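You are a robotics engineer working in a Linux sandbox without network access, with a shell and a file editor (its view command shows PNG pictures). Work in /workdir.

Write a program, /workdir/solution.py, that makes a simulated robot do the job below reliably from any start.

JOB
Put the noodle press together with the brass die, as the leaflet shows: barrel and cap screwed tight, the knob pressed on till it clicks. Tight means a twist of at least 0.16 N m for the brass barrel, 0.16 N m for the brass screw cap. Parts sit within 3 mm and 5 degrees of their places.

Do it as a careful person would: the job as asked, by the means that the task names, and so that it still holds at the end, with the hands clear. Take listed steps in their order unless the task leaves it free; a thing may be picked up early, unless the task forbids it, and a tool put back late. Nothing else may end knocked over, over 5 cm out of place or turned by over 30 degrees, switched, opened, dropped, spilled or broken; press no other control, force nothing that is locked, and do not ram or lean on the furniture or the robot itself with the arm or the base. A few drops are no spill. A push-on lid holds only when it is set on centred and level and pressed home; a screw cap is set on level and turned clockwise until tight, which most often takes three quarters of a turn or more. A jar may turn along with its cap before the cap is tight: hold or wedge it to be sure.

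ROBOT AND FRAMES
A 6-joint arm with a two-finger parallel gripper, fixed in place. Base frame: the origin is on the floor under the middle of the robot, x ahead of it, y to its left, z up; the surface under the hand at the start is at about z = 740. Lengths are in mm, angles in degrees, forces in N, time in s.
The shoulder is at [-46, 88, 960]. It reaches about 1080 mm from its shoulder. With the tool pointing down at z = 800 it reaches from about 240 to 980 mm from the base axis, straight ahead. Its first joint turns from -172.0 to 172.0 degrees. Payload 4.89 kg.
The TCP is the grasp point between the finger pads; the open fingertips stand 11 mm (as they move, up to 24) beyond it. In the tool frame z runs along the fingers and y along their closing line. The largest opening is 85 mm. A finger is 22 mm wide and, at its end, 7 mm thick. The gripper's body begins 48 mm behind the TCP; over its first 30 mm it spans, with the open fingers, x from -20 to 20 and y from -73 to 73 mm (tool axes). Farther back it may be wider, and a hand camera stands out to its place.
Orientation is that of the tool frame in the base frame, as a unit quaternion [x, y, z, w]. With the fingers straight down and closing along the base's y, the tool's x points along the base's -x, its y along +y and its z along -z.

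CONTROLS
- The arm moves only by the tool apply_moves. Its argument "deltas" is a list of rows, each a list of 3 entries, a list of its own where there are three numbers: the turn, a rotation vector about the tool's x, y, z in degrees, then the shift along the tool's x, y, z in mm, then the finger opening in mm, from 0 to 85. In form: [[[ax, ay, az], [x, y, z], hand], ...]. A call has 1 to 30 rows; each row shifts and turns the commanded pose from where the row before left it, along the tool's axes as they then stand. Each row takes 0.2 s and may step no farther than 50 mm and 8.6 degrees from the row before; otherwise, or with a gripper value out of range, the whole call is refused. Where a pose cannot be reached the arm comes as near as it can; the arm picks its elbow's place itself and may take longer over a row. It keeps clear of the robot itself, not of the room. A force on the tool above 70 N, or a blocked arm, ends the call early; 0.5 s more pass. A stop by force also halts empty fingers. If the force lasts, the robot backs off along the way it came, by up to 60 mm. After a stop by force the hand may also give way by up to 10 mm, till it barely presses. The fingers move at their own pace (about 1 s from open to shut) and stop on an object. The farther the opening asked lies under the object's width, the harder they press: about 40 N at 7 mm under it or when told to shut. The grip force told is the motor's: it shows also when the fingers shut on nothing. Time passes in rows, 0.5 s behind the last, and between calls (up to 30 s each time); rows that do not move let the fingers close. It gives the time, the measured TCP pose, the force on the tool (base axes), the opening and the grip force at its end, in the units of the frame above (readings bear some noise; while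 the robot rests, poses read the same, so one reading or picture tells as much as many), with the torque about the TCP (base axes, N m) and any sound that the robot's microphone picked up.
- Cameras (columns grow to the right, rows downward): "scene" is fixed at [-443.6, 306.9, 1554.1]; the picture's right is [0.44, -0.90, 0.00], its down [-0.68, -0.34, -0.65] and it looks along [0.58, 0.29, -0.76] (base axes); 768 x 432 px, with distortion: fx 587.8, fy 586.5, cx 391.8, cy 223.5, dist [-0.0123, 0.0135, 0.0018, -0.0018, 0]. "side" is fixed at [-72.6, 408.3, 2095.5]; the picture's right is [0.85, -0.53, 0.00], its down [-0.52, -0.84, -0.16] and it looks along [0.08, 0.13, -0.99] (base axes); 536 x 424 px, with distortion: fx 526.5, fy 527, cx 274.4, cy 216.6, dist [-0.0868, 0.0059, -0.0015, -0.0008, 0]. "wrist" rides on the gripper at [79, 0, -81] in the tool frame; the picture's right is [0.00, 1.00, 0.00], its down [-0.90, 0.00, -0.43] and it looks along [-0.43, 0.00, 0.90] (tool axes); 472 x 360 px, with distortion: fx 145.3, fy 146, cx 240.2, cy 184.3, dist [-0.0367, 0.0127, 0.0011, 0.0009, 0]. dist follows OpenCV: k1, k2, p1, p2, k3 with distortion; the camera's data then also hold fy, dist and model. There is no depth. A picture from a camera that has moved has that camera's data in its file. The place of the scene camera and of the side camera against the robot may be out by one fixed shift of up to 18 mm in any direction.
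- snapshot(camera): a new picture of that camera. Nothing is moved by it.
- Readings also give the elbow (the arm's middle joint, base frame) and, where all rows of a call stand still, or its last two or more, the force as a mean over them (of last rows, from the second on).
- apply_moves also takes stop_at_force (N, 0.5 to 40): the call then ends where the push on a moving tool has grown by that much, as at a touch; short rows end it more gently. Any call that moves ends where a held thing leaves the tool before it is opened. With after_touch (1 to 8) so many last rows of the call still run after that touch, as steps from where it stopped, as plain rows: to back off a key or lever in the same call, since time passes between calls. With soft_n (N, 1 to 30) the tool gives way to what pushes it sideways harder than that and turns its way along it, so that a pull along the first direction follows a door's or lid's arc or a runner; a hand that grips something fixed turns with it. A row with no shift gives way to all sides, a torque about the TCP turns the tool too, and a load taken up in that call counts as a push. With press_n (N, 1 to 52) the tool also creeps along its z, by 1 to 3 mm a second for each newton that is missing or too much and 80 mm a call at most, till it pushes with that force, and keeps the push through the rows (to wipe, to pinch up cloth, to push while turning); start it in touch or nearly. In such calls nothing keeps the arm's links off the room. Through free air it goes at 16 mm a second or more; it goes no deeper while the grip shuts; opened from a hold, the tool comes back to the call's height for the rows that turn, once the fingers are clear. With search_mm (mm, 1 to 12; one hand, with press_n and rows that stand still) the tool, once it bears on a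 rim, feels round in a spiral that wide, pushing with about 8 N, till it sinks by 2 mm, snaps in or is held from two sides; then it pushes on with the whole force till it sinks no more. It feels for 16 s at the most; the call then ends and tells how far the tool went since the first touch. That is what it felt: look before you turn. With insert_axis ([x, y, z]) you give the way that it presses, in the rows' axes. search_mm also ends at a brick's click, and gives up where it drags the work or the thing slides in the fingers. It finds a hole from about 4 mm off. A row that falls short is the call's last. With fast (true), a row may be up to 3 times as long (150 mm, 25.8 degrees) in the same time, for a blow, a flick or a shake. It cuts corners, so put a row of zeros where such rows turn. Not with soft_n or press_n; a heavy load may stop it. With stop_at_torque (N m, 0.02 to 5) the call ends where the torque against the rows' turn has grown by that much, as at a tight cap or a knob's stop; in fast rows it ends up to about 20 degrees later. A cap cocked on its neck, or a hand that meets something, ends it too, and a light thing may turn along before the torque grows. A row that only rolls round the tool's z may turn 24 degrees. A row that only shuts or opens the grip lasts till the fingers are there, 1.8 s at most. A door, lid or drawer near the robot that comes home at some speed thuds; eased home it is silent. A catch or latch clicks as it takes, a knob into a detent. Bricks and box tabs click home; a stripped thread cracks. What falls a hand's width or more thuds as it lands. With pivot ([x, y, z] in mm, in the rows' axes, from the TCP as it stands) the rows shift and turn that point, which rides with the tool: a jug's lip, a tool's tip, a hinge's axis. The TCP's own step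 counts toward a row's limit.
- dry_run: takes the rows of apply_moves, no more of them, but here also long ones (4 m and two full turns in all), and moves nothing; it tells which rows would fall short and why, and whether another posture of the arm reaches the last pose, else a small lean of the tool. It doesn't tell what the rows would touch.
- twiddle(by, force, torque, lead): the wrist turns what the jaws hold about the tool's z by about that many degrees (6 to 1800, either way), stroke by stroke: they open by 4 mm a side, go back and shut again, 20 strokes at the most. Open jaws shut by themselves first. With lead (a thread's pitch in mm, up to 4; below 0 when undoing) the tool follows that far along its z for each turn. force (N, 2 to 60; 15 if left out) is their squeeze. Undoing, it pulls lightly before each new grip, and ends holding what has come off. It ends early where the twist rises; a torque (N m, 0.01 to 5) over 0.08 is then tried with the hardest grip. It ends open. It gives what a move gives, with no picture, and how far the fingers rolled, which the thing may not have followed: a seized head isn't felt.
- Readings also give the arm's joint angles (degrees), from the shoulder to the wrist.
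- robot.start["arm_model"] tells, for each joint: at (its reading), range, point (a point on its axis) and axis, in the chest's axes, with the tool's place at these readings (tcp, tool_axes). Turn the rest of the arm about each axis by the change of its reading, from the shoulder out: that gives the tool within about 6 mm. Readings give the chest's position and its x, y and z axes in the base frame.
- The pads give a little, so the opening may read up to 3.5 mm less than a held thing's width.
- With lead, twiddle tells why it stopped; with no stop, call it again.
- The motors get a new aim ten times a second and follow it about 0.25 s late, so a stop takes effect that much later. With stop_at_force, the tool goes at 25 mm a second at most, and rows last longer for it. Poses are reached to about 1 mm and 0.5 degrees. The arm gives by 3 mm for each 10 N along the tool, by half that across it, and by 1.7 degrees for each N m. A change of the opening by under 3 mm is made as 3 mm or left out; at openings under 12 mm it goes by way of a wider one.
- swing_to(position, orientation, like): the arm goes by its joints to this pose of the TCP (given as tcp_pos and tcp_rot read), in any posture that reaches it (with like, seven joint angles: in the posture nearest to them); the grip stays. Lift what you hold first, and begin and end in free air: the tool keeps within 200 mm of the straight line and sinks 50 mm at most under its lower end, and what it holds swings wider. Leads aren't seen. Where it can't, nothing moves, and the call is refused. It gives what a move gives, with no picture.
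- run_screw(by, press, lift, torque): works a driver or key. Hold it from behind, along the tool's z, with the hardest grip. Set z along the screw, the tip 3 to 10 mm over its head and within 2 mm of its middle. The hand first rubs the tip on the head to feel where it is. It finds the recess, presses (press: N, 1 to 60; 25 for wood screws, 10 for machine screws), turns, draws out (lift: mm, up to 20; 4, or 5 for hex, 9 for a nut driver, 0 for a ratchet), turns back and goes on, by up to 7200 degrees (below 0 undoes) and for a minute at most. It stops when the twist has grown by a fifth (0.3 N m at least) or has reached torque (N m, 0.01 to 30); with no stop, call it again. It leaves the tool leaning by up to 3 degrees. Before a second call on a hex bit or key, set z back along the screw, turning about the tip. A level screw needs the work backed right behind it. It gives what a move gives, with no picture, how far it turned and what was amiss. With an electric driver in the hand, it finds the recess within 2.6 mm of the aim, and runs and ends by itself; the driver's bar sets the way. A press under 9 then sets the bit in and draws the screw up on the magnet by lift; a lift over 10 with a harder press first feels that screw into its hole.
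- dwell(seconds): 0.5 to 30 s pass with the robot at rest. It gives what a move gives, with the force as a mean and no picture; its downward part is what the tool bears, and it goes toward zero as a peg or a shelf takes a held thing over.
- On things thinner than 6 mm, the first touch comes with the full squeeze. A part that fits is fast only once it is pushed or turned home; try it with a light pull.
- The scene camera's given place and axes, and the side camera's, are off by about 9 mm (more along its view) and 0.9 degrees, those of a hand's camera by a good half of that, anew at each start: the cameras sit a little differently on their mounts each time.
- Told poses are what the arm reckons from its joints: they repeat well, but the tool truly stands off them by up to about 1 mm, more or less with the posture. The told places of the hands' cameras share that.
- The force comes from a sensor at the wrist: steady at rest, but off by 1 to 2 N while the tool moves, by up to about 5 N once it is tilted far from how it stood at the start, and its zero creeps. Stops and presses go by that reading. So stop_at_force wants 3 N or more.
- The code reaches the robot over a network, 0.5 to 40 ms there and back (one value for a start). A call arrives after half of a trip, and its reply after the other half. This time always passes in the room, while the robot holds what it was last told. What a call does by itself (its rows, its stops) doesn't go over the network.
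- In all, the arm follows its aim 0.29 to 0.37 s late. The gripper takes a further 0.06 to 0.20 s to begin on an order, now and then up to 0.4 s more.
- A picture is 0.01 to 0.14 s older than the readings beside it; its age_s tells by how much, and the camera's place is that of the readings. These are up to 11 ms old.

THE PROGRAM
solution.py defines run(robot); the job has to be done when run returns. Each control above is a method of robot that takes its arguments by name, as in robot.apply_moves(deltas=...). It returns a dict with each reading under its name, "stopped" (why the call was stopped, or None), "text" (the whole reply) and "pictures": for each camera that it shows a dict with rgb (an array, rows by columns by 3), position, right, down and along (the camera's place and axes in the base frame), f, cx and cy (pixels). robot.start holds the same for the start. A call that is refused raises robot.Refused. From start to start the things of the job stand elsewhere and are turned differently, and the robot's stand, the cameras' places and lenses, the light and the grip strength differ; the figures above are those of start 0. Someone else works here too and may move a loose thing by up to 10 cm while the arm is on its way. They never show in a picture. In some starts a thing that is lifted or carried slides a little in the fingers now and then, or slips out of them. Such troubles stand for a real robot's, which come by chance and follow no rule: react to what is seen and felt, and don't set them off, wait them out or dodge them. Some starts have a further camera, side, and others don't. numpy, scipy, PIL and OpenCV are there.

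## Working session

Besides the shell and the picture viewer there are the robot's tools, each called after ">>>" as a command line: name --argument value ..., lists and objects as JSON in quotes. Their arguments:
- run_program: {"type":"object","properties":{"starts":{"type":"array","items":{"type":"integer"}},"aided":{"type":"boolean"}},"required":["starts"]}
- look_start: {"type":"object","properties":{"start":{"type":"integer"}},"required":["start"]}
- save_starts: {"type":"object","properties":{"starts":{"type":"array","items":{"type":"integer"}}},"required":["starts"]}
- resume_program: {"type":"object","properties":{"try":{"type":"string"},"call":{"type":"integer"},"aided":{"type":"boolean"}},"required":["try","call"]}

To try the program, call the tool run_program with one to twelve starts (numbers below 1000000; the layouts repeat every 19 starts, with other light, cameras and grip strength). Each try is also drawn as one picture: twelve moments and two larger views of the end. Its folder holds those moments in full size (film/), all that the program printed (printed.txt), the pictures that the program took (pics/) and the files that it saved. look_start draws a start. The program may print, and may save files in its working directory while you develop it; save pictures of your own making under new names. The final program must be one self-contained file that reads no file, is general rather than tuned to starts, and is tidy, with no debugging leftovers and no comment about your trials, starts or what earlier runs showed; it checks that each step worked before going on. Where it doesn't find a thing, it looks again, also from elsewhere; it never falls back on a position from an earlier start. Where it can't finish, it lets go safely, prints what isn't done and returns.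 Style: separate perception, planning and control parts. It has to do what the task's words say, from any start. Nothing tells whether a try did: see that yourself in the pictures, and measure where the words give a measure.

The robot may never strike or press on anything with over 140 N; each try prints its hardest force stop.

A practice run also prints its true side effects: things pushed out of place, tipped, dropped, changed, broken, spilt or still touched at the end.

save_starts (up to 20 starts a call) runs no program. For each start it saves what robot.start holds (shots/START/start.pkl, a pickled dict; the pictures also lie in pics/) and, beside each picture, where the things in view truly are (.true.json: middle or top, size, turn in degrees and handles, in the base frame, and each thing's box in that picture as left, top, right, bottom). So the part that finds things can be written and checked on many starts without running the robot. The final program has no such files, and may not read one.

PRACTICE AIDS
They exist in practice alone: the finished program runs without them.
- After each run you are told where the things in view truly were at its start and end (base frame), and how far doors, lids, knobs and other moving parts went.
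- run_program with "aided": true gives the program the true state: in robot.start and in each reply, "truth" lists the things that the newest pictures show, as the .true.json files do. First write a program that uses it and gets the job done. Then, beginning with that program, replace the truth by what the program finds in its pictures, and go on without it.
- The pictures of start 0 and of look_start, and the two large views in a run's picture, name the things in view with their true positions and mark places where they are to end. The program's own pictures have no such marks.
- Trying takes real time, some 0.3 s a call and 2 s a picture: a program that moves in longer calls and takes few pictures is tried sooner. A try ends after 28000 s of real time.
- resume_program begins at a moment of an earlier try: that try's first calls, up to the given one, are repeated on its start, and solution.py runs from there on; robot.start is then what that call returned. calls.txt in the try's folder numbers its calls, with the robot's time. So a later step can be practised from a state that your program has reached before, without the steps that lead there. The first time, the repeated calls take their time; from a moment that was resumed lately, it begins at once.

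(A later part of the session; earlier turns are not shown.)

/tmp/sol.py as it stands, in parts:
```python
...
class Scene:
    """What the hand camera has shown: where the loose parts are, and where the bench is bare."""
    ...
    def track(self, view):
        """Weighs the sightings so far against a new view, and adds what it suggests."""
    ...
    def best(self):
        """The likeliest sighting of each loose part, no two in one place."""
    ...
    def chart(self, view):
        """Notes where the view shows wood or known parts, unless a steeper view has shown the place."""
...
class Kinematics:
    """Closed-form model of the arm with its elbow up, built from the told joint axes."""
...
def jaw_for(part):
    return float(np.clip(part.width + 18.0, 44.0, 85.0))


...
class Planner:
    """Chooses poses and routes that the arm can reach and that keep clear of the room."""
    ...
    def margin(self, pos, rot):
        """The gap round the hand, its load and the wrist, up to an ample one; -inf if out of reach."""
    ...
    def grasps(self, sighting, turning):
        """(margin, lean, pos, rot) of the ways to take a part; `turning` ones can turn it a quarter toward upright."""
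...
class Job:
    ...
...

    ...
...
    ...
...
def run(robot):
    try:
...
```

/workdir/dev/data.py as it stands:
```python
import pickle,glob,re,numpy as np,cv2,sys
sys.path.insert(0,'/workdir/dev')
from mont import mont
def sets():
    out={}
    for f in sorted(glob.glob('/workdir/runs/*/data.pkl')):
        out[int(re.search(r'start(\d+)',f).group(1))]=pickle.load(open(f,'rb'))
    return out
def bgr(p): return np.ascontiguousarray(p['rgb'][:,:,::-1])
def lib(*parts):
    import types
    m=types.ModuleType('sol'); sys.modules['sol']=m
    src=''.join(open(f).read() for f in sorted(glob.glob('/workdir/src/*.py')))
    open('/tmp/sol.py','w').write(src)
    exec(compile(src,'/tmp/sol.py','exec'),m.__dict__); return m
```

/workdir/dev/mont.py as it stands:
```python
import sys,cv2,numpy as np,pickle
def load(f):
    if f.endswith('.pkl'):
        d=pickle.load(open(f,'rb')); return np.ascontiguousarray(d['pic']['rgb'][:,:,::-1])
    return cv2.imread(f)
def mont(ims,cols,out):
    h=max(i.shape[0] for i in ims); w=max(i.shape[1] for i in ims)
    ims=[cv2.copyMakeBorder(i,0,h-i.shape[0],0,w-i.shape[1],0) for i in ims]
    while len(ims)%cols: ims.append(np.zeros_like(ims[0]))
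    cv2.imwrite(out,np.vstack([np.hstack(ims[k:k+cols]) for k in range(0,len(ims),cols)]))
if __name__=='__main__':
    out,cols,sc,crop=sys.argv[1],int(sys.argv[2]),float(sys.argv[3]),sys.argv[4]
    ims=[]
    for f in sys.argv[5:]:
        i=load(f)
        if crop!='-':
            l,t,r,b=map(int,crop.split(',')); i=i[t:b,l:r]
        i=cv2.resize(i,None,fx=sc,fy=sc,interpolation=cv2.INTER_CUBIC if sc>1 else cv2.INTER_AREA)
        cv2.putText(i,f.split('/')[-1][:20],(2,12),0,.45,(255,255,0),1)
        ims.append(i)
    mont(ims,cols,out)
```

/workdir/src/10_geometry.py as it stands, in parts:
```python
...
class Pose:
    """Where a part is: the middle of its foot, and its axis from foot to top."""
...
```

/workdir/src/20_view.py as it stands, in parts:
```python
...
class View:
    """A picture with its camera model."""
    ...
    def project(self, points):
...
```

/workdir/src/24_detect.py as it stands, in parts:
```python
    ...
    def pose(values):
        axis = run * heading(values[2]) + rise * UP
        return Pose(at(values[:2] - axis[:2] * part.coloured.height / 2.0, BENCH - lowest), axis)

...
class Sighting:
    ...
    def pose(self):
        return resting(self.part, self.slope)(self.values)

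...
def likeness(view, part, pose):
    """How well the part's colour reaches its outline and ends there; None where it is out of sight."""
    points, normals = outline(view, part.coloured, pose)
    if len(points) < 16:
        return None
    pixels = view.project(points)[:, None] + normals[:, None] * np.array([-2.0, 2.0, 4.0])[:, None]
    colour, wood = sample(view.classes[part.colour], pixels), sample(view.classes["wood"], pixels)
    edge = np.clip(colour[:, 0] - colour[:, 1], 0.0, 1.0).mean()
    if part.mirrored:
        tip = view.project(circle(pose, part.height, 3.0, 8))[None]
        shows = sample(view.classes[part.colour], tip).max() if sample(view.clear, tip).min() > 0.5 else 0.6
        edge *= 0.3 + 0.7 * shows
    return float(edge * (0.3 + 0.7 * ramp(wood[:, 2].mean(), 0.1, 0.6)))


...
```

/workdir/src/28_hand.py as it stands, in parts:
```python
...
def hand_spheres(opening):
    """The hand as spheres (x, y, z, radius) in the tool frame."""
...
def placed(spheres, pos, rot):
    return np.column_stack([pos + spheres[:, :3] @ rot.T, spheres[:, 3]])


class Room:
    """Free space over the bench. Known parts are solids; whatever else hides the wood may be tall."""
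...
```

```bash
open('/workdir/src/50_arm.py','w').write(s)
E
cat > src/60_eyes.py <<'E'
class Job:
    """Assembles the press step by step."""

    LOOK, HIGH, TOP = BENCH + 150.0, BENCH + 245.0, BENCH + 305.0
    TWIST = 0.28

    def __init__(self, robot):
        self.arm, self.start = Arm(robot), robot.start
        self.kin = self.arm.kin
        self.mount = np.zeros(6)
        self.scene = None
        self.hold = None
        self.safe_height = BENCH

    # Looking

    def view(self):
        arm = self.arm
        return View(arm.picture(), self.mount, placed(hand_spheres(arm.opening), arm.pos, arm.rot))

    def stand_guesses(self):
        """Where the fixed cameras, and the hand's from where it is, show the stand; the likeliest first."""
        views = [View(self.arm.picture(name)) for name in self.start["pictures"] if name != "wrist"] + [self.view()]
        found = [(likeness(view, STAND, s.pose), s.values) for view in views for s in proposals(view, STAND)]
        return [at(values, BENCH) for _, values in sorted(found, key=lambda item: -item[0])]

    def circle_stand(self, place):
        """Views of the stand from all round and from straight above, following it as they show it."""
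        views = []
        for spin, out, z in ((-90, 190, self.HIGH), (0, 190, self.HIGH), (90, 190, self.HIGH),
                             (130, 0, self.LOOK), (0, 0, self.LOOK), (-130, 0, self.LOOK)):
            rot = pointing_down(self.kin.yaw(place, spin))
            pos = at(place, z) + (out - CAMERA_OUT) * rot[:, 0]
            if not views:
                self.arm.move(self.kin.within_reach(at(self.arm.pos, self.TOP), self.arm.rot))
                self.arm.move(self.kin.within_reach(at(pos, self.TOP), rot), rot)
            self.arm.move(self.kin.within_reach(pos, rot), rot)
            views.append(self.view())
            seen = max(proposals(views[-1], STAND), key=lambda s: likeness(views[-1], STAND, s.pose), default=None)
            if seen is None or len(views) > 1 and span(seen.values, place) > 30.0:
                return None
            place = at(seen.values, BENCH)
        return views, place

    def get_bearings(self):
        """Finds the stand, calibrates the hand camera on it and takes stock of the bench."""
        for attempt in range(6):
            guesses = self.stand_guesses()
            if not guesses:
                rot = pointing_down(self.kin.yaw(self.arm.pos, (0, 90, -90)[attempt % 3]))
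                self.arm.move(self.kin.within_reach(at(self.arm.pos, self.TOP + 60.0), self.arm.rot))
                self.arm.move(self.kin.within_reach(self.arm.pos, rot), rot)
                continue
            circled = self.circle_stand(guesses[min(attempt // 3, len(guesses) - 1)])
            if circled:
                views, place = circled
                mount, stand, agrees = calibrate(views, place)
                if agrees > 0.8:
                    self.mount, self.scene = mount, Scene(stand)
                    for view in views:
                        self.scene.track(view)
                    for view in views:
                        self.scene.chart(view)
                    return
        raise Trouble("the stand was not found")

    def planner(self, opening=None, without=None):
        return Planner(self.kin, Room(self.scene, without), opening or self.arm.opening, self.hold)

    def travel(self, pos, rot):
        for waypoint in self.planner().route(self.arm.aim, (pos, rot)):
            if np.linalg.norm(waypoint[0] - self.arm.aim[0]) > 2.0 or not np.allclose(waypoint[1], self.arm.aim[1], atol=0.02):
                self.arm.move(*waypoint)

    def look(self, chart=True):
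        """Takes a picture, checks the hold on it and brings the scene up to date."""
        view = self.view()
        if self.hold:
            self.check_hold(view)
            view.clear[cover(view, self.hold.part, self.hold.pose.from_frame(self.arm.pos, self.arm.rot))] = 0.0
        self.scene.track(view)
        if chart:
            self.scene.chart(view)
        return view

    def look_down_on(self, point, z, then_over=False):
        self.travel(*self.planner().look_pose(point, z, bearing(self.arm.rot[:, 0]), then_over))
        return self.look()

    def search(self, part, radius):
        """Looks over the bench in a ring round the stand, until the part shows."""
        centre = self.scene.stand.foot
        for angle in bearing(self.kin.base - centre) + np.array([0.0, 55.0, 110.0, -55.0, -110.0, 180.0]):
            point = centre + radius * heading(angle)
            planner = self.planner()
            pos, rot = planner.look_pose(point, self.HIGH, angle)
            if planner.margin(pos, rot) > 5.0:
                self.travel(pos, rot)
                self.look()
                guess = self.scene.best().get(part)
                if guess and guess.belief > 0.5:
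                    return

    def locate(self, part):
        """Finds a loose part and measures its place from straight above."""
        radii = [180.0, 330.0]
        for attempt in range(8):
            guess = self.scene.best().get(part)
            if guess is None or guess.belief < 0.3 or attempt in (3, 5):
                if not radii:
                    break
                self.search(part, radii.pop(0))
                continue
            view = self.look_down_on(guess.values, self.LOOK + 0.4 * max(part.height - 75.0, 0.0))
            near = [s.refit(view) for s in self.scene.sightings if s.part is part and span(s.values, guess.values) < 30.0]
            best = max(near, key=lambda s: s.agrees + (likeness(view, part, s.pose) or 0.0), default=None)
            if best and best.agrees > 0.65 and (likeness(view, part, best.pose) or 0.0) > 0.5:
                return best
        raise Trouble(f"the {part.name} was not found")

    def check_hold(self, view):
        if abs(self.arm.opening - self.hold.part.width) > 3.5:
            raise Trouble(f"the {self.hold.part.name} left the fingers")
        fit_held(view, self.hold.part, self.hold.pose, self.arm.pos, self.arm.rot)

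    # Handling

    def pick(self, sighting, must_turn):
        part, arm = sighting.part, self.arm
        planner = self.planner(jaw_for(part), without=part)
        pos, rot = planner.grasp(sighting, bearing(arm.rot[:, 0]), must_turn)
        above = pos + planner.rise(part, sighting.pose, pos) * UP
        arm.jaw = jaw_for(part)
        self.travel(above, rot)
        self.safe_height = above[2]
        view = self.look(chart=False)
        if (likeness(view, part, sighting.pose) or 0.0) < 0.4 or span(sighting.refit(view).values, sighting.values) > 5.0:
            raise Trouble(f"the {part.name} is not where it was seen")
        if arm.feel(pos, 7.0, step=4.0):
            raise Trouble(f"the fingers met something beside the {part.name}")
        arm.set_jaw(part.width - 12.0)
        if abs(arm.opening - part.width) > 3.5:
            raise Trouble(f"the fingers missed the {part.name}")
        gripped = sighting.pose.in_frame(arm.pos, arm.rot)
        self.hold = Hold(part, Pose(gripped.foot * [1, 0, 1], unit(gripped.axis * [1, 0, 1])))
        self.scene.remove(sighting)
        self.check_hold(self.view())
        arm.move(above, step=20.0)

    def release(self, rise):
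        """Opens the fingers round the part and draws them straight up."""
        part, self.hold = self.hold.part, None
        self.arm.set_jaw(min(part.width + 14.0, 85.0))
        self.arm.move(self.kin.within_reach(self.arm.aim[0] + rise * UP, self.arm.aim[1]), step=15.0)

    def set_down(self):
        """Puts the held part on a free spot, as nearly upright as the hold allows."""
        arm, part, planner = self.arm, self.hold.part, self.planner()
        for pos, rot, sighting in planner.set_downs(arm.pos, self.scene.stand):
            try:
                planner.route(arm.aim, (pos + 20.0 * UP, rot))
            except Trouble:
                continue
            self.travel(pos + 20.0 * UP, rot)
            self.safe_height = arm.pos[2]
            arm.feel(pos - 12.0 * UP, 4.0, step=1.5)
            self.release(max(planner.rise(part, sighting.pose, pos), 20.0))
            self.scene.restore(part, sighting)
            return
        raise Trouble(f"there is no free spot for the {part.name}")

    def fetch(self, part):
        """Ends with the part hanging upright in the hand, in line with the tool."""
        for moved in range(5):
            self.pick(self.locate(part), must_turn=moved > 0)
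            if abs(self.hold.pitch) < 3.0:
                return
            self.set_down()
        raise Trouble(f"the {part.name} could not be stood upright")

    def find_stand(self, view):
        """Measures the stand's place; None if the view does not show it where it was thought to be."""
        sighting = Sighting(STAND, 90.0, at(self.scene.stand.foot, 0.0)).refit(view)
        return sighting.pose if sighting.agrees > 0.6 else None

    def bring(self, step):
        """Carries the held part to just over its place."""
        arm = self.arm
        for _ in range(5):
            z = max(self.hold.tool_at(at((0, 0), BENCH + step.clear + 14.0), arm.rot)[2], self.LOOK)
            view = self.look_down_on(self.scene.stand.foot, z, then_over=True)
            stand = self.find_stand(view)
            if stand is None:
                self.search(STAND, 150.0)
            elif span(stand.foot, view.position) < 45.0 or not self.kin.reaches(arm.pos + at(stand.foot - view.position, 0.0), arm.rot):
                self.scene.stand = stand
                rot = pointing_down(bearing(arm.rot[:, 0]), self.hold.pitch)
                arm.move(self.hold.tool_at(stand.point(step.clear + 10.0), rot), rot, step=20.0)
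                self.safe_height = arm.pos[2]
                again = self.find_stand(self.look(chart=False))
                if again and span(again.foot, stand.foot) < 3.0:
                    return
        raise Trouble("the stand was not found again")

    def foot_height(self):
        return self.hold.pose.from_frame(self.arm.pos, self.arm.rot).foot[2] - BENCH

    def insert(self, step):
        """Lowers the held part until it bears, feeling for the way in where it sticks."""
        arm = self.arm
        for searched in range(3):
            arm.feel(arm.aim[0] + (step.touch - 4.0 - self.foot_height()) * UP, step.push, step=1.8)
            if self.foot_height() < step.touch + 2.2:
                return
            if searched < 2:
                arm.press(max(step.push, 8.0), search=4.0)
        raise Trouble(f"the {step.part.name} does not go in")

    def screw(self, step):
        """Turns the part clockwise until the twist says it is tight."""
        turned = 0.0
        while turned < 2400.0:
            rolled, tight = self.arm.twiddle(720.0, self.TWIST, step.lead)
            turned += max(rolled, 200.0)
            if tight:
                return
        raise Trouble(f"the {step.part.name} does not get tight")

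    def press_home(self, step):
        """Presses on the part's top with the closed fingers. Returns the top's height over the bench."""
        arm = self.arm
        rot = pointing_down(bearing(arm.rot[:, 0]))
        top = self.scene.stand.point(step.top + finger_reach(0.0)) + step.aside * rot[:, 0]
        self.safe_height = BENCH + max(step.top, step.clear) + finger_reach(0.0) + 10.0
        arm.move(at(arm.aim[0], max(arm.pos[2], self.safe_height)))
        arm.set_jaw(0.0)
        arm.move(at(top, arm.aim[0][2]), rot)
        arm.move(top + 10.0 * UP, step=15.0)
        if arm.feel(top - 4.0 * UP, 5.0, step=1.2) and step.press > 5.0:
            arm.press(step.press)
            arm.move(arm.aim[0] + 4.0 * UP)
            arm.feel(top - 4.0 * UP, 5.0, step=1.2)
        height = arm.pos[2] - finger_reach(0.0) - BENCH
        arm.move(at(arm.aim[0], self.safe_height + 10.0))
        return height

    def install(self, step):
        self.fetch(step.part)
        self.bring(step)
        self.insert(step)
        if step.lead:
            self.screw(step)
        self.release(self.safe_height - self.arm.pos[2] + 30.0)
        self.scene.mounted.append(step)
        if abs(self.press_home(step) - step.top) > 2.5:
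            raise Trouble(f"the {step.part.name} is not home")

    def recover(self):
        """Lifts clear and puts down whatever is in the hand."""
        arm = self.arm
        if self.hold and abs(arm.opening - self.hold.part.width) > 3.5:
            self.scene.restore(self.hold.part)
            self.hold = None
        if not self.hold:
            arm.set_jaw(min(arm.opening + 20.0, 85.0))
        arm.move(at(arm.pos, max(arm.pos[2], self.safe_height)), step=15.0)
        if self.hold:
            self.set_down()

    def run(self):
        self.get_bearings()
        for step in STEPS:
            for attempt in range(5):
                try:
                    self.install(step)
                    break
                except Trouble as trouble:
                    print(f"{trouble}; trying again")
                    if step in self.scene.mounted:
                        raise
                    self.recover()
            else:
                raise Trouble("gave up")
        self.arm.move(self.kin.within_reach(at(self.arm.pos, self.TOP), self.arm.rot))


def run(robot):
    try:
        Job(robot).run()
    except Trouble as trouble:
        print(f"Not done: {trouble}")
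E
cat > dev/hook.py <<'E'


# ---- debugging hook
import pickle, time, traceback
_LOG=open('log.txt','w'); _D=[]; _T={}; _J=[None]; _ctx=[]
def log(*a):
    t=_J[0].arm.reply.get('t',0) if _J[0] else 0
    print(f'{t:6.1f}',*[np.round(x,1).tolist() if isinstance(x,np.ndarray) else round(x,2) if isinstance(x,float) else x for x in a],file=_LOG,flush=True)
_N={'stand':'press stand','brass die':'brass noodle die','barrel':'brass barrel','plunger':'plunger','cap':'brass screw cap','knob':'red knob'}
def _true(part):
    t=_T.get(_N[part.name]); return (t['centre'],t['tilt']) if t else None
class _Robot:
    def __init__(s,r): s.r=r; s.start=r.start; s.n=0
    def __getattr__(s,k):
        def f(**kw):
            rep=getattr(s.r,k)(**kw); s.n+=1
            for t in rep.get('truth') or []: _T[t['name']]=t
            if k=='snapshot':
                j=_J[0]; pic=dict(rep['pictures'][kw['camera']]); pic['rgb']=np.array(pic['rgb'])
                _D.append(dict(name='/'.join(_ctx),cam=kw['camera'],pic=pic,pos=j.arm.pos,rot=j.arm.rot,opening=j.arm.opening,truth=dict(_T),mount=j.mount,call=s.n,
                   hold=j.hold and (j.hold.part.name,j.hold.pose.foot,j.hold.pose.axis),stand=j.scene and j.scene.stand.foot))
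            elif rep['stopped'] or 'heard' in rep['text'] or k=='twiddle' or 'press_n' in kw:
                log('   #',s.n,k,{a:b for a,b in kw.items() if a!='deltas'},np.array(rep['tcp_pos']),'F',np.array(rep['ft_force']),'Tz',rep['torque'][2],'o',rep['opening'],(rep['stopped'] or '')[:60],re.findall(r'heard: .*|fingers rolled: .*|search.*',rep['text']))
            return rep
        return f
def _wrap(name,after=None):
    f=getattr(Job,name)
    def g(s,*a,**k):
        _ctx.append(name); c=time.process_time()
        try:
            r=f(s,*a,**k)
            if after: log(name,f'#{s.arm.robot.n} p{len(_D)-1}',*after(s,r,*a))
            return r
        except Trouble as e:
            log(name,f'#{s.arm.robot.n} p{len(_D)-1}','TROUBLE',e); raise
        finally: _ctx.pop()
    setattr(Job,name,g)
_wrap('get_bearings',lambda s,r:(s.mount,s.scene.stand.foot,_true(STAND),{p.name:(np.round(g.values).tolist(),g.slope,round(float(g.belief),2)) for p,g in s.scene.best().items()}))
_wrap('locate',lambda s,r,p:(p.name,r.slope,r.values,r.agrees,_true(p)))
_wrap('search',lambda s,r,p,rad:(p.name,rad))
_wrap('pick',lambda s,r,*a:(s.arm.opening,s.hold.pose.foot,'pitch',s.hold.pitch,'spin',s.arm.reply['joint angles'][-1]))
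_wrap('set_down',lambda s,r:(s.arm.pos,s.scene.sightings[0].slope,s.scene.sightings[0].values))
_wrap('bring',lambda s,r,st:(s.scene.stand.foot,_true(STAND),'held',_true(st.part)))
_wrap('insert',lambda s,r,st:(s.foot_height(),s.arm.pos))
_wrap('screw'); _wrap('recover',lambda s,r:()); _wrap('press_home',lambda s,r,st:(st.part.name,r,st.top))
_fh=fit_held
def fit_held(view,part,*a):
    r=_fh(view,part,*a); log('   held',f'p{len(_D)-1}',*r); return r
_init=Job.__init__
def _i(s,r): _init(s,r); _J[0]=s
Job.__init__=_i
_run=run
def run(robot):
    for t in robot.start.get('truth') or []: _T[t['name']]=t
    try: _run(_Robot(robot))
    except Exception: traceback.print_exc(file=_LOG); print('CRASH'); _LOG.flush()
    st={k:v for k,v in robot.start.items()}
    pickle.dump(dict(start=st,D=_D),open('run.pkl','wb')); log('cpu',time.process_time())
E
cat > dev/build.sh <<'E'
#!/bin/bash
cd /workdir; cat src/*.py > solution.py
[ "$1" = final ] || cat dev/hook.py >> solution.py
python3 -m pyflakes solution.py 2>/dev/null; python3 -m py_compile solution.py && wc -l solution.py
E
chmod +x dev/build.sh; dev/build.sh
cat > dev/t2.py <<'E'
import sys,time; sys.path.insert(0,'/workdir/dev')
from data import *
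M=lib(); S=sets()
for k in range(19):
    st=pickle.load(open(f'/workdir/shots/{k}/start.pkl','rb')); out=[]
    import json
    T=[t for f in glob.glob(f'/workdir/shots/{k}/pics/*scene*.true.json') for t in (lambda j: j if isinstance(j,list) else j['things'])(json.load(open(f))) if t['name']=='press stand'][0]
    for n,p in st['pictures'].items():
        v=M.View(p); out+=[(round(M.likeness(v,M.STAND,s.pose),2),n,round(M.span(s.values,T['centre']))) for s in M.proposals(v,M.STAND)]
    print(k,sorted(out,reverse=True))
for k,s in S.items():
    if k==19: continue
    t0=time.time()
    vs=[M.View(d['pic'],hand=M.placed(M.hand_spheres(85),d['pos'],d['rot'])) for d in s['D'][:6]]
    P=[max([(round(M.likeness(v,M.STAND,q.pose),2),round(M.span(q.values,s['D'][0]['truth']['press stand']['centre']))) for q in M.proposals(v,M.STAND)],default=None) for v in vs]
    m,pose,ag=M.calibrate(vs,np.array(s['D'][0]['truth']['press stand']['centre'])+8.); sc=M.Scene(pose)
    for v in vs: sc.track(v)
    for v in vs: sc.chart(v)
    kin=M.Kinematics(s['start']); o=[]
    for p,g in sc.best().items():
        if p is M.STAND: continue
        pl=M.Planner(kin,M.Room(sc,p),M.jaw_for(p)); pos,rot=pl.grasp(g,0); o.append(f"{p.name[-3:]} b{g.belief:.2f} m{pl.margin(pos,rot):.0f} l{np.degrees(np.arccos(-rot[2,2])):.0f}")
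    print(k,round(ag,2),P,*o,round(time.time()-t0,1))
E
cd dev; python3 t2.py
```

```text
1344 solution.py
0 [(0.99, 'side', 15), (0.97, 'scene', 10)]
1 [(1.0, 'side', 9), (0.83, 'scene', 14), (0.37, 'side', 749)]
2 [(1.0, 'side', 2), (1.0, 'scene', 14), (0.9, 'wrist', 2)]
3 [(0.99, 'side', 8), (0.83, 'wrist', 4)]
4 [(1.0, 'scene', 18), (0.98, 'side', 3), (0.73, 'wrist', 11)]
5 [(1.0, 'wrist', 2), (1.0, 'side', 13), (1.0, 'scene', 19)]
6 [(1.0, 'side', 22), (0.9, 'wrist', 8), (0.54, 'scene', 15)]
7 [(0.98, 'scene', 14), (0.96, 'side', 8)]
8 [(0.98, 'side', 11), (0.6, 'wrist', 7), (0.42, 'scene', 32)]
9 [(1.0, 'side', 1), (0.87, 'wrist', 12)]
10 [(1.0, 'side', 15), (0.72, 'scene', 31), (0.63, 'wrist', 6)]
11 [(0.99, 'scene', 19), (0.92, 'side', 22)]
12 [(1.0, 'side', 6), (0.85, 'wrist', 8), (0.71, 'scene', 28)]
13 [(1.0, 'side', 10), (0.96, 'wrist', 11), (0.94, 'scene', 9)]
14 [(0.99, 'wrist', 8), (0.99, 'side', 9), (0.73, 'scene', 25)]
15 [(1.0, 'side', 15), (0.95, 'scene', 18)]
16 [(1.0, 'side', 5), (0.93, 'wrist', 5)]
17 [(0.97, 'side', 28), (0.66, 'wrist', 5), (0.55, 'scene', 5)]
18 [(1.0, 'side', 16), (0.96, 'wrist', 5), (0.75, 'scene', 14)]
11 0.99 [(0.97, 5), (0.98, 4), (0.92, 5), (0.98, 3), (0.99, 2), (0.99, 3)] rel b0.98 m8 l39 die b0.94 m22 l0 cap b0.93 m22 l0 nob b0.87 m22 l0 ger b0.68 m22 l0 4.9
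2 0.99 [(0.99, 2), (0.99, 2), (0.99, 1), (0.99, 3), (0.99, 4), (0.99, 2)] cap b0.98 m19 l0 nob b0.97 m22 l0 rel b0.92 m22 l0 die b0.85 m22 l14 ger b0.76 m22 l0 4.2
17 0.96 [(0.48, 12), (0.51, 12), (0.38, 12), (0.36, 7), (0.36, 8), (0.36, 7)] nob b0.96 m16 l0 cap b0.90 m22 l0 ger b0.74 m22 l0 die b0.67 m22 l0 rel b0.67 m22 l0 4.2
20 0.98 [(0.94, 5), (0.94, 5), (0.88, 3), (0.61, 7), (0.63, 6), (0.62, 7)] die b0.99 m22 l0 cap b0.93 m22 l0 rel b0.92 m22 l0 nob b0.80 m13 l0 ger b0.55 m22 l0 4.3
22 0.99 [(0.84, 3), (0.63, 1), (0.39, 5), (0.41, 3), (0.41, 3), (0.44, 3)] nob b0.95 m22 l0 cap b0.93 m22 l0 rel b0.90 m22 l0 ger b0.60 m22 l0 die b0.39 m22 l0 4.3
23 0.96 [(0.98, 4), (0.99, 3), (0.96, 6), (0.66, 13), (0.67, 11), (0.63, 12)] die b0.99 m21 l0 cap b0.98 m22 l0 rel b0.98 m-1 l0 nob b0.86 m21 l0 ger b0.60 m22 l0 4.6
27 0.95 [(0.57, 5), (0.62, 5), (0.45, 5), (0.4, 2), (0.39, 2), (0.41, 3)] die b0.97 m22 l0 nob b0.93 m22 l0 cap b0.91 m22 l0 rel b0.90 m18 l0 ger b0.70 m22 l0 4.1
29 0.99 [(0.99, 3), (1.0, 3), (0.98, 2), (0.98, 5), (0.96, 5), (0.97, 5)] cap b0.97 m22 l0 nob b0.96 m22 l0 die b0.94 m22 l0 rel b0.93 m10 l0 ger b0.92 m22 l0 4.5
31 0.98 [(0.93, 8), (0.97, 9), (0.9, 7), (0.53, 3), (0.57, 3), (0.54, 3)] cap b0.99 m22 l0 die b0.97 m22 l0 rel b0.95 m22 l46 ger b0.72 m22 l0 nob b0.65 m21 l0 4.4
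33 0.98 [(0.97, 7), (0.99, 7), (0.95, 5), (0.97, 8), (0.95, 9), (0.95, 8)] die b0.98 m22 l0 cap b0.97 m22 l0 nob b0.96 m22 l0 rel b0.94 m1 l0 ger b0.61 m22 l0 4.4
34 0.98 [(0.97, 4), (0.98, 4), (0.94, 5), (1.0, 7), (0.99, 5), (1.0, 6)] die b0.99 m17 l0 cap b0.93 m22 l0 rel b0.90 m13 l32 ger b0.87 m22 l0 nob b0.45 m22 l0 4.6
```

```bash
cd /workdir; python3 - <<'E'
s=open('src/24_detect.py').read()
s=s.replace("""    pixels = view.project(points)[:, None] + normals[:, None] * np.array([-2.0, 2.0, 4.0])[:, None]
""","""    slack = max(2.0, 0.1 * part.radius * view.focal[0] / np.linalg.norm(view.position - pose.foot))
    pixels = view.project(points)[:, None] + normals[:, None] * np.array([-slack, slack, slack + 2.0])[:, None]
""")
open('src/24_detect.py','w').write(s)
E
wc -l src/*; dev/build.sh
```

```text
   14 src/00_head.py
   61 src/05_parts.py
   79 src/10_geometry.py
  241 src/20_view.py
   35 src/22_calib.py
   95 src/24_detect.py
   75 src/26_scene.py
   67 src/28_hand.py
   81 src/30_kinematics.py
  158 src/40_plan.py
   90 src/50_arm.py
  291 src/60_eyes.py
 1287 total
1345 solution.py
```

>>> run_program --starts '[3,31,29]' --aided true

```text
start 3: the program ran to its end; ended at 455 s after 160 calls; force stops 0; side effects: none; picture: runs/012_start3/film.png
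truly, at the start (base frame, mm): press stand middle [823.0, 182.0, 781.0], turned -2.0 degrees; brass noodle die middle [621.0, 254.0, 745.0], turned 171.0 degrees; plunger middle [711.0, 3.0, 794.0], turned -171.0 degrees; brass barrel middle [699.0, 245.0, 777.0], turned -15.0 degrees; brass screw cap middle [886.0, 36.0, 747.0], turned -155.0 degrees; red knob middle [958.0, 119.0, 755.0], turned -40.0 degrees; steel ribbon die middle [630.0, 145.0, 745.0], turned 0.0 degrees; dough trough middle [390.0, 315.0, 775.0], turned 2.0 degrees
truly, at the end (base frame, mm): press stand middle [822.0, 184.0, 781.0], turned -15.0 degrees; brass noodle die middle [822.0, 184.0, 823.0], turned 144.0 degrees; plunger middle [822.0, 184.0, 882.0], turned 140.0 degrees; brass barrel middle [822.0, 184.0, 856.0], turned 21.0 degrees; brass screw cap middle [822.0, 184.0, 892.0], turned -145.0 degrees; red knob middle [822.0, 184.0, 939.0], turned 49.0 degrees; noodle press leaflet middle [844.0, 439.0, 873.0], turned -9.0 degrees; steel ribbon die middle [630.0, 145.0, 745.0], turned 0.0 degrees; long green strip middle [1168.0, 140.0, 764.0], turned 90.0 degrees
the plunger is not where it was seen; trying again

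start 31: the program ran to its end; ended at 465 s after 167 calls; force stops 0; side effects: none; picture: runs/012_start31/film.png
truly, at the start (base frame, mm): press stand middle [491.0, 449.0, 781.0], turned -45.0 degrees; brass noodle die middle [437.0, 612.0, 745.0], turned -142.0 degrees; plunger middle [602.0, 343.0, 794.0], turned -111.0 degrees; brass barrel middle [400.0, 321.0, 768.0], turned -64.0 degrees; brass screw cap middle [342.0, 476.0, 747.0], turned 38.0 degrees; red knob middle [644.0, 283.0, 755.0], turned -108.0 degrees; long green strip middle [738.0, 167.0, 764.0], turned 45.0 degrees; long green strip middle [764.0, 142.0, 764.0], turned 45.0 degrees; long green strip middle [713.0, 192.0, 764.0], turned 45.0 degrees; slotted pan middle [877.0, 28.0, 754.0], turned -45.0 degrees
truly, at the end (base frame, mm): press stand middle [493.0, 450.0, 781.0], turned -53.0 degrees; brass noodle die middle [493.0, 450.0, 823.0], turned -160.0 degrees; plunger middle [493.0, 450.0, 882.0], turned -107.0 degrees; brass barrel middle [493.0, 450.0, 856.0], turned 165.0 degrees; brass screw cap middle [493.0, 450.0, 892.0], turned 33.0 degrees; red knob middle [493.0, 450.0, 939.0], turned -83.0 degrees; noodle press leaflet middle [667.0, 625.0, 873.0], turned -45.0 degrees; steel ribbon die middle [336.0, 576.0, 745.0], turned -45.0 degrees; long green strip middle [713.0, 192.0, 764.0], turned 45.0 degrees

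start 29: the program ran to its end; ended at 183 s after 102 calls; force stops 0; side effects: none; picture: runs/012_start29/film.png
truly, at the start (base frame, mm): press stand middle [81.0, 739.0, 781.0], turned -75.0 degrees; brass noodle die middle [-68.0, 585.0, 745.0], turned 146.0 degrees; plunger middle [44.0, 601.0, 794.0], turned -94.0 degrees; brass barrel middle [-84.0, 786.0, 768.0], turned 57.0 degrees; brass screw cap middle [249.0, 720.0, 747.0], turned 62.0 degrees; red knob middle [169.0, 610.0, 755.0], turned -17.0 degrees
truly, at the end (base frame, mm): press stand middle [13.0, 743.0, 781.0], turned -73.0 degrees; brass noodle die middle [13.0, 743.0, 823.0], turned 146.0 degrees; plunger middle [44.0, 601.0, 794.0], turned -94.0 degrees; brass barrel middle [-84.0, 786.0, 768.0], turned 57.0 degrees; brass screw cap middle [249.0, 720.0, 747.0], turned 62.0 degrees; red knob middle [169.0, 610.0, 755.0], turned -17.0 degrees; steel ribbon die middle [-170.0, 695.0, 745.0], turned 0.0 degrees; noodle press leaflet middle [87.0, 952.0, 873.0], turned 1.0 degrees; dough trough middle [-410.0, 865.0, 775.0], turned 2.0 degrees
the fingers met something beside the barrel; trying again
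the fingers met something beside the barrel; trying again
the fingers met something beside the barrel; trying again
the fingers met something beside the barrel; trying again
the fingers met something beside the barrel; trying again
Not done: gave up
```

```bash
cd /workdir; cut -c1-260 runs/012_start31/log.txt; echo; grep -v held runs/012_start29/log.txt | cut -c1-260 | head -24
```

```text
  27.0 get_bearings #17 p8 [-2.6, -7.2, 8.7, -0.1, 0.2, -0.2] [491.2, 449.4, 740.0] ([491.0, 449.0, 781.0], 0) {'cap': ([343.0, 476.0, 0.0], 90.0, 0.99), 'stand': ([491.0, 449.0, 0.0], 90.0, 0.98), 'brass die': ([437.0, 611.0, 0.0], 90.0, 0.97), 'barrel': ([40
  35.3 locate #19 p9 brass die 90.0 [437.2, 611.9, 0.0] 0.98 ([437.0, 612.0, 745.0], 0)
  43.2    held p11 [-0.5, 2.9, -4.2] 0.95
  44.2 pick #26 p11 43.7 [0.7, 0.0, 26.0] pitch -0.04 spin 5.2
  48.5    held p12 [-0.5, 2.8, -3.8] 0.95
  51.5    held p13 [3.8, -3.1, 4.9] 0.86
  51.5 bring #31 p13 [491.0, 449.3, 740.0] ([491.0, 449.0, 781.0], 0) held ([491.0, 449.0, 837.0], 0)
  51.5    # 32 apply_moves {'stop_at_force': 5.0} [491.4, 449.8, 845.3] F [0.0, 0.2, 0.6] Tz 0.01 o 43.7 stopped in row 10: the force on the tool changed by as much  []
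  54.8 insert #32 p13 79.3 [491.4, 449.8, 845.3]
  63.5    # 39 apply_moves {'stop_at_force': 5.0} [490.7, 449.0, 852.2] F [-0.5, -0.2, 0.3] Tz 0.02 o 0.0 stopped in row 12: the force on the tool changed by as much  []
  66.6    # 40 apply_moves {'press_n': 15.0} [490.7, 449.1, 852.1] F [-3.7, -2.6, 16.1] Tz 0.02 o 0.0  []
  70.2    # 42 apply_moves {'stop_at_force': 5.0} [490.6, 449.0, 852.2] F [-0.6, -0.2, 2.6] Tz 0.02 o 0.0 stopped in row 4: the force on the tool changed by as much a []
  72.6 press_home #43 p13 brass die 87.8 88.0
  75.7 locate #46 p14 barrel -3.3 [399.2, 321.2, 296.7] 0.96 ([400.0, 321.0, 768.0], 93)
  88.6    held p16 [1.2, 1.4, -0.1] 0.84
  90.9 pick #53 p16 50.9 [38.6, 0.0, 43.8] pitch -47.1 spin 55.8
  96.7    # 56 apply_moves {'stop_at_force': 4.0} [403.5, 305.3, 798.9] F [-0.1, 0.9, -2.9] Tz -0.04 o 50.9 stopped in row 16: the force on the tool changed by as much  []
 103.8 set_down #58 p16 [403.0, 305.3, 850.7] 90.0 [408.5, 302.9, 334.1]
 108.7 locate #61 p17 barrel 90.0 [408.1, 302.6, 334.1] 1.0 ([408.0, 303.0, 777.0], 0)
 116.8    held p19 [3.3, -0.1, -2.6] 0.98
 118.9 pick #68 p19 50.4 [-0.2, -0.0, 61.6] pitch 0.23 spin 5.1
 123.6    held p20 [2.6, -0.2, -2.1] 0.98
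 126.3    held p21 [3.3, -0.4, -3.1] 0.82
 126.3 bring #73 p21 [491.5, 449.5, 740.0] ([491.0, 449.0, 781.0], 0) held ([491.0, 450.0, 876.0], 0)
 126.3    # 74 apply_moves {'stop_at_force': 6.0} [491.0, 449.5, 884.1] F [0.2, -2.2, -3.0] Tz 0.04 o 50.4 stopped in row 11: the force on the tool changed by as much  []
 129.3 insert #74 p21 82.5 [491.0, 449.5, 884.1]
 129.3    # 75 twiddle {'by': 720.0, 'force': 30, 'torque': 0.28, 'lead': 1.7} [491.3, 449.5, 882.2] F [-0.4, 0.0, 0.2] Tz 0.02 o 64.1  ['fingers rolled: 720.0']
 183.3    # 76 twiddle {'by': 720.0, 'force': 30, 'torque': 0.28, 'lead': 1.7} [491.6, 449.5, 880.4] F [-0.4, 0.1, -0.1] Tz 0.02 o 64.3 the twist at the wrist rose to the torque asked for ['fingers rolled: 352.0']
 229.7    # 83 apply_moves {'stop_at_force': 5.0} [469.6, 440.1, 917.2] F [-0.5, 0.5, 0.9] Tz 0.02 o 0.0 stopped in row 12: the force on the tool changed by as much  []
 233.7 press_home #84 p21 barrel 152.8 153.0
 237.2 locate #87 p22 plunger 90.0 [601.7, 343.0, 0.0] 1.0 ([602.0, 343.0, 794.0], 0)
 244.9    held p24 [-25.7, 3.8, 15.7] 0.9
 246.8 pick #94 p24 12.0 [0.2, -0.0, 104.0] pitch 0.03 spin -4.9
 251.3    held p25 [3.4, -0.7, -1.7] 0.73
 254.0    held p26 [5.5, -0.5, -3.2] 0.93
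 254.0 bring #99 p26 [492.0, 449.7, 740.0] ([492.0, 449.0, 781.0], 0) held ([493.0, 449.0, 958.0], 0)
 264.5 insert #101 p26 87.9 [492.2, 449.7, 931.9]
 275.3    # 108 apply_moves {'stop_at_force': 5.0} [492.3, 449.2, 959.9] F [-0.3, 0.8, 0.6] Tz 0.02 o 0.0 stopped in row 12: the force on the tool changed by as much  []
 278.3    # 109 apply_moves {'press_n': 15.0} [492.2, 449.2, 959.8] F [-3.0, -1.2, 15.5] Tz 0.0 o 0.0  []
 281.9    # 111 apply_moves {'stop_at_force': 5.0} [492.1, 449.2, 959.9] F [-0.5, 0.4, 1.2] Tz 0.03 o 0.0 stopped in row 4: the force on the tool changed by as much a []
 284.3 press_home #112 p26 plunger 195.5 196.0
 288.4 locate #115 p27 cap 90.0 [341.7, 476.5, 0.0] 1.0 ([342.0, 476.0, 747.0], 0)
 296.1    held p29 [1.3, 0.3, -1.1] 0.98
 297.9 pick #122 p29 58.3 [0.0, 0.0, 23.5] pitch 0.14 spin 4.5
 303.0    held p30 [1.5, 0.5, -0.6] 0.98
 305.6    held p31 [1.4, 0.7, -1.2] 0.99
 305.6 bring #127 p31 [491.8, 449.8, 740.0] ([492.0, 449.0, 781.0], 0) held ([492.0, 450.0, 953.0], 0)
 312.5    # 129 apply_moves {'stop_at_force': 6.0} [491.8, 449.6, 913.6] F [-0.1, 0.4, -2.6] Tz 0.02 o 58.3 stopped in row 3: the force on the tool changed by as much a []
 313.6 insert #129 p31 150.1 [491.8, 449.6, 913.6]
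 313.6    # 130 twiddle {'by': 720.0, 'force': 30, 'torque': 0.28, 'lead': 1.7} [491.8, 449.4, 911.6] F [-0.5, 0.0, 0.0] Tz 0.01 o 72.7  ['fingers rolled: 720.0']
 366.9    # 131 twiddle {'by': 720.0, 'force': 30, 'torque': 0.28, 'lead': 1.7} [492.3, 449.9, 910.7] F [-0.6, 0.2, -0.2] Tz 0.0 o 72.7 the twist at the wrist rose to the torque asked for ['fingers rolled: 352.0']
 414.8    # 138 apply_moves {'stop_at_force': 5.0} [471.0, 438.0, 923.6] F [-0.4, 0.4, 0.9] Tz 0.02 o 0.0 stopped in row 12: the force on the tool changed by as much  []
 419.4 press_home #139 p31 cap 159.2 159.0
 424.3 locate #142 p32 knob 90.0 [643.7, 283.1, 0.0] 1.0 ([644.0, 283.0, 755.0], 0)
 432.1    held p34 [2.9, -3.3, 3.5] 1.0
 434.0 pick #149 p34 39.1 [0.4, 0.0, 30.7] pitch -0.12 spin 5.0
 439.1    held p35 [2.1, -2.3, 2.7] 0.96
 441.5    held p36 [2.2, -2.3, 2.7] 0.98
 441.5 bring #154 p36 [492.7, 450.2, 740.0] ([493.0, 450.0, 781.0], 0) held ([493.0, 450.0, 961.0], 0)
 441.5    # 155 apply_moves {'stop_at_force': 6.0} [492.3, 450.5, 956.2] F [-0.2, 0.3, 0.8] Tz 0.03 o 39.1 stopped in row 14: the force on the tool changed by as much  []
 445.1 insert #155 p36 185.5 [492.3, 450.5, 956.2]
 454.1    # 162 apply_moves {'stop_at_force': 5.0} [493.1, 449.9, 979.5] F [-0.6, 0.6, 1.1] Tz 0.01 o 0.0 stopped in row 11: the force on the tool changed by as much  []
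 456.7    # 163 apply_moves {'press_n': 52.0} [493.7, 450.2, 977.6] F [-4.5, -3.7, 51.7] Tz 0.01 o 0.0  ['heard: snap']
 460.4    # 165 apply_moves {'stop_at_force': 5.0} [494.9, 450.7, 978.5] F [-0.7, -0.1, 5.3] Tz 0.01 o 0.0 stopped in row 4: the force on the tool changed by as much a []
 462.7 press_home #166 p36 knob 214.1 214.0
 464.5 cpu 14.06

  52.3 get_bearings #31 p15 [-0.9, -0.8, 5.3, -0.5, 0.2, 0.0] [13.1, 743.2, 740.0] ([13.0, 743.0, 781.0], 0) {'barrel': ([-82.0, 786.0, 56.0], -3.3, 0.99), 'stand': ([13.0, 743.0, 0.0], 90.0, 0.99), 'brass die': ([-67.0, 586.0, 0.0], 90.0, 0.96), 'knob': ([168
  59.9 locate #33 p16 brass die 90.0 [-67.8, 585.2, 0.0] 0.98 ([-68.0, 585.0, 745.0], 0)
  69.0 pick #40 p18 43.6 [-0.2, 0.0, 26.5] pitch 0.16 spin 5.0
  76.9    # 46 apply_moves {'stop_at_force': 5.0} [13.6, 743.8, 845.2] F [0.1, -0.2, 0.4] Tz 0.02 o 43.6 stopped in row 10: the force on the tool changed by as much  []
  80.2 insert #46 p20 78.7 [13.6, 743.8, 845.2]
  89.5    # 53 apply_moves {'stop_at_force': 5.0} [12.8, 743.5, 852.0] F [0.4, 0.0, 0.7] Tz -0.01 o 0.0 stopped in row 12: the force on the tool changed by as much  []
  92.5    # 54 apply_moves {'press_n': 15.0} [12.8, 743.5, 851.9] F [0.0, -3.6, 14.4] Tz 0.01 o 0.0  []
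  96.3    # 56 apply_moves {'stop_at_force': 5.0} [12.8, 743.5, 851.9] F [0.2, 0.5, 1.0] Tz -0.01 o 0.0 stopped in row 4: the force on the tool changed by as much a []
  98.7 press_home #57 p20 brass die 87.5 88.0
 102.2 locate #60 p21 barrel -3.3 [-83.0, 785.9, 56.5] 0.93 ([-84.0, 786.0, 768.0], 93)
 107.3    # 64 apply_moves {'stop_at_force': 7.0} [-75.2, 798.6, 789.1] F [-1.0, 0.0, 0.7] Tz -0.03 o 69.3 stopped in row 15: the force on the tool changed by as much  []
 111.2 pick #64 p22 TROUBLE the fingers met something beside the barrel
 114.8 recover #66 p22
 119.3 locate #69 p23 barrel -3.3 [-83.1, 786.0, 56.2] 0.93 ([-84.0, 786.0, 768.0], 93)
 124.4    # 73 apply_moves {'stop_at_force': 7.0} [-75.4, 798.5, 788.9] F [-1.0, 0.2, 1.1] Tz -0.02 o 68.6 stopped in row 15: the force on the tool changed by as much  []
 128.3 pick #73 p24 TROUBLE the fingers met something beside the barrel
 131.9 recover #75 p24
 136.4 locate #78 p25 barrel -3.3 [-83.0, 786.0, 56.2] 0.9 ([-84.0, 786.0, 768.0], 93)
 141.6    # 82 apply_moves {'stop_at_force': 7.0} [-75.4, 799.2, 788.9] F [-0.6, -0.3, 0.9] Tz -0.03 o 68.6 stopped in row 14: the force on the tool changed by as much  []
 145.4 pick #82 p26 TROUBLE the fingers met something beside the barrel
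 149.0 recover #84 p26
 153.5 locate #87 p27 barrel -3.3 [-83.1, 786.0, 56.2] 0.94 ([-84.0, 786.0, 768.0], 93)
 158.7    # 91 apply_moves {'stop_at_force': 7.0} [-75.4, 798.9, 788.9] F [-0.6, 0.2, 0.6] Tz -0.02 o 68.6 stopped in row 14: the force on the tool changed by as much  []
 162.5 pick #91 p28 TROUBLE the fingers met something beside the barrel
```

View /workdir/runs/012_start31/film.png

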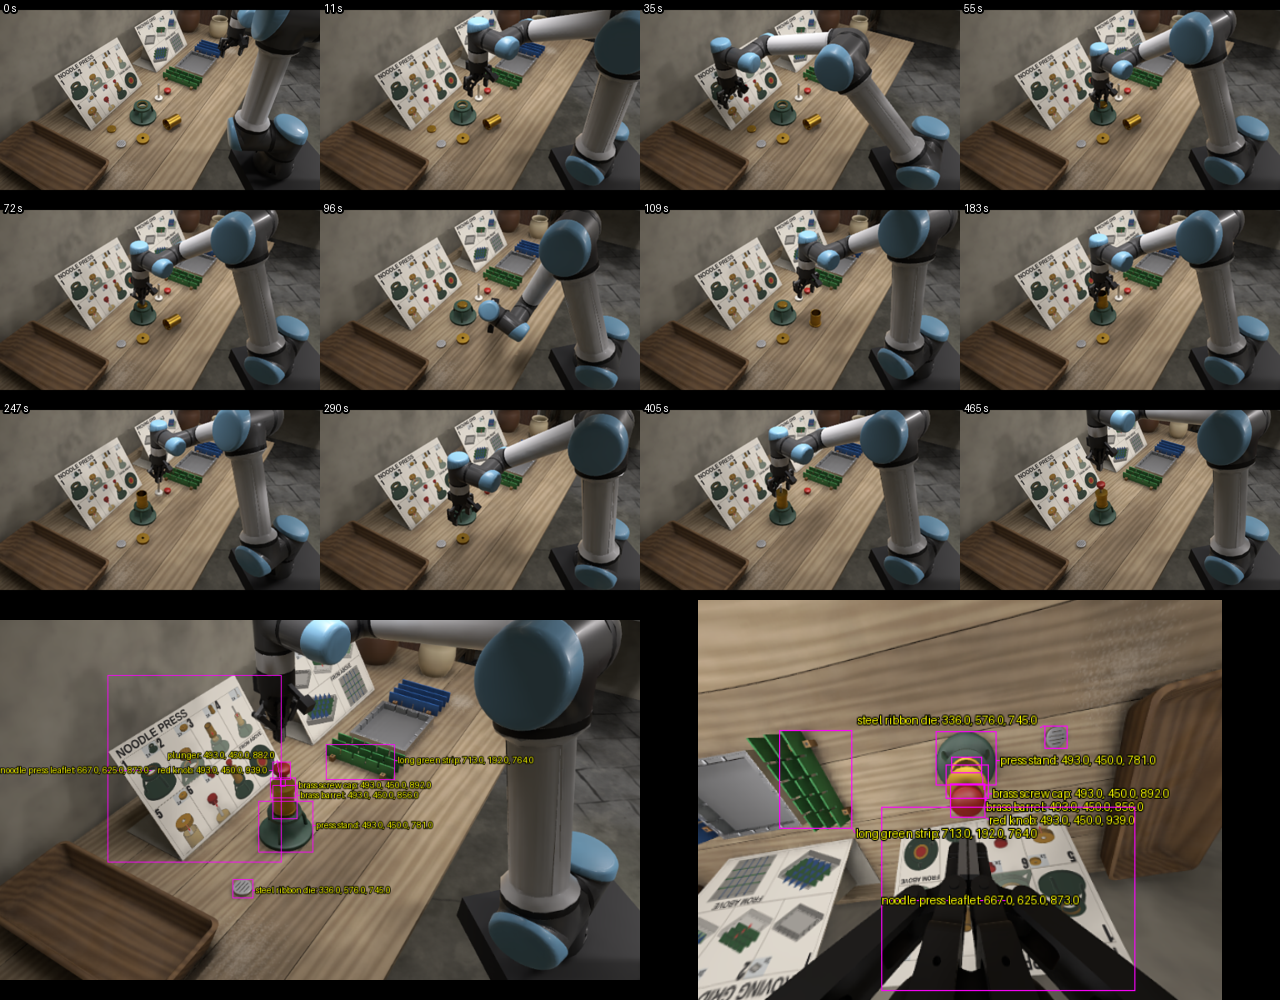

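```bash
cd /workdir; grep -v "held\|#.*apply" runs/012_start3/log.txt | cut -c1-200 | sed -n 8,16p
cat > dev/rd.py <<'E'
import sys,time; sys.path.insert(0,'/workdir/dev')
from data import *
M=lib()
PARTS={s.part.name:s.part for s in M.STEPS}
def load(name):
    return pickle.load(open(glob.glob(f'/workdir/runs/{name}/run.pkl')[-1],'rb'))
def view(d,mount=None): return M.View(d['pic'],d['mount'] if mount is None else mount,M.placed(M.hand_spheres(d['opening']),d['pos'],d['rot']))
def scene(R,upto):
    D=R['D']; first=[i for i,d in enumerate(D) if d['stand'] is not None][0]; m=D[first]['mount']
    sc=M.Scene(M.Pose(D[first]['stand'],M.UP)); vs=[view(d,m) for d in D[first-6:first]]
    for v in vs: sc.track(v)
    for v in vs: sc.chart(v)
    for d in D[first:upto+1]:
        if d['hold']: continue
        v=view(d); sc.track(v)
        if 'pick' not in d['name']: sc.chart(v)
    return sc
E
cat > dev/t3.py <<'E'
from rd import *
for n in ('012_start3','012_start31'):
    R=load(n); print([(i,d['truth']['press stand']['yaw']) for i,d in enumerate(R['D']) if d['name'].endswith('locate') and 'press stand' in d['truth']])
R=load('012_start29'); sc=scene(R,21); g=sc.best()[M.BARREL]; kin=M.Kinematics(R['start'])
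pl=M.Planner(kin,M.Room(sc,M.BARREL),M.jaw_for(M.BARREL))
print([(round(o[0]),o[1]) for o in pl.grasps(g,False)],[(round(o[0]),o[1]) for o in pl.grasps(g,True)])
d=R['D'][22]; print(pl.margin(np.array([-75.2,798.6,789.1]),d['rot']))
mont([bgr(R['D'][i]['pic']) for i in (21,22)],2,'/workdir/v/t.png')
E
cd dev; python3 t3.py
```

```text
 100.2 insert #59 p18 82.6 [824.0, 182.3, 883.3]
 100.2    # 60 twiddle {'by': 720.0, 'force': 30, 'torque': 0.28, 'lead': 1.7} [823.9, 182.3, 880.8] F [-1.1, 0.1, 0.7] Tz -0.03 o 64.0  ['fingers rolled: 720.0']
 154.6    # 61 twiddle {'by': 720.0, 'force': 30, 'torque': 0.28, 'lead': 1.7} [823.4, 182.7, 879.1] F [-0.9, -0.2, 1.0] Tz -0.02 o 64.4 the twist at the wrist rose to the torque asked for ['fingers r
 206.4 press_home #69 p18 barrel 152.4 153.0
 209.6 locate #72 p19 plunger 90.0 [631.2, 144.8, 0.0] 1.0 ([711.0, 3.0, 794.0], 0)
 212.9 pick #75 p20 TROUBLE the plunger is not where it was seen
 215.4 recover #77 p20
 219.0 locate #80 p21 plunger 90.0 [712.2, 2.9, 0.0] 1.0 ([711.0, 3.0, 794.0], 0)
 229.0 pick #87 p23 12.0 [0.8, -0.0, 104.8] pitch -0.22 spin -5.0
[(9, -2.0), (14, -2.0), (19, -7.0), (21, -7.0), (26, -7.0), (31, -15.0)]
[(9, -45.0), (14, -45.0), (17, -45.0), (22, -50.0), (27, -50.0), (32, -53.0)]
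[(-7, 0), (-8, -8), (-7, 8), (-16, -14), (-6, 14), (-25, -20), (-6, 20), (-7, 0), (-7, -8), (-7, 8), (-6, -14), (-7, 14), (-6, -20), (-10, 20)] []
-5.217735619290795
```

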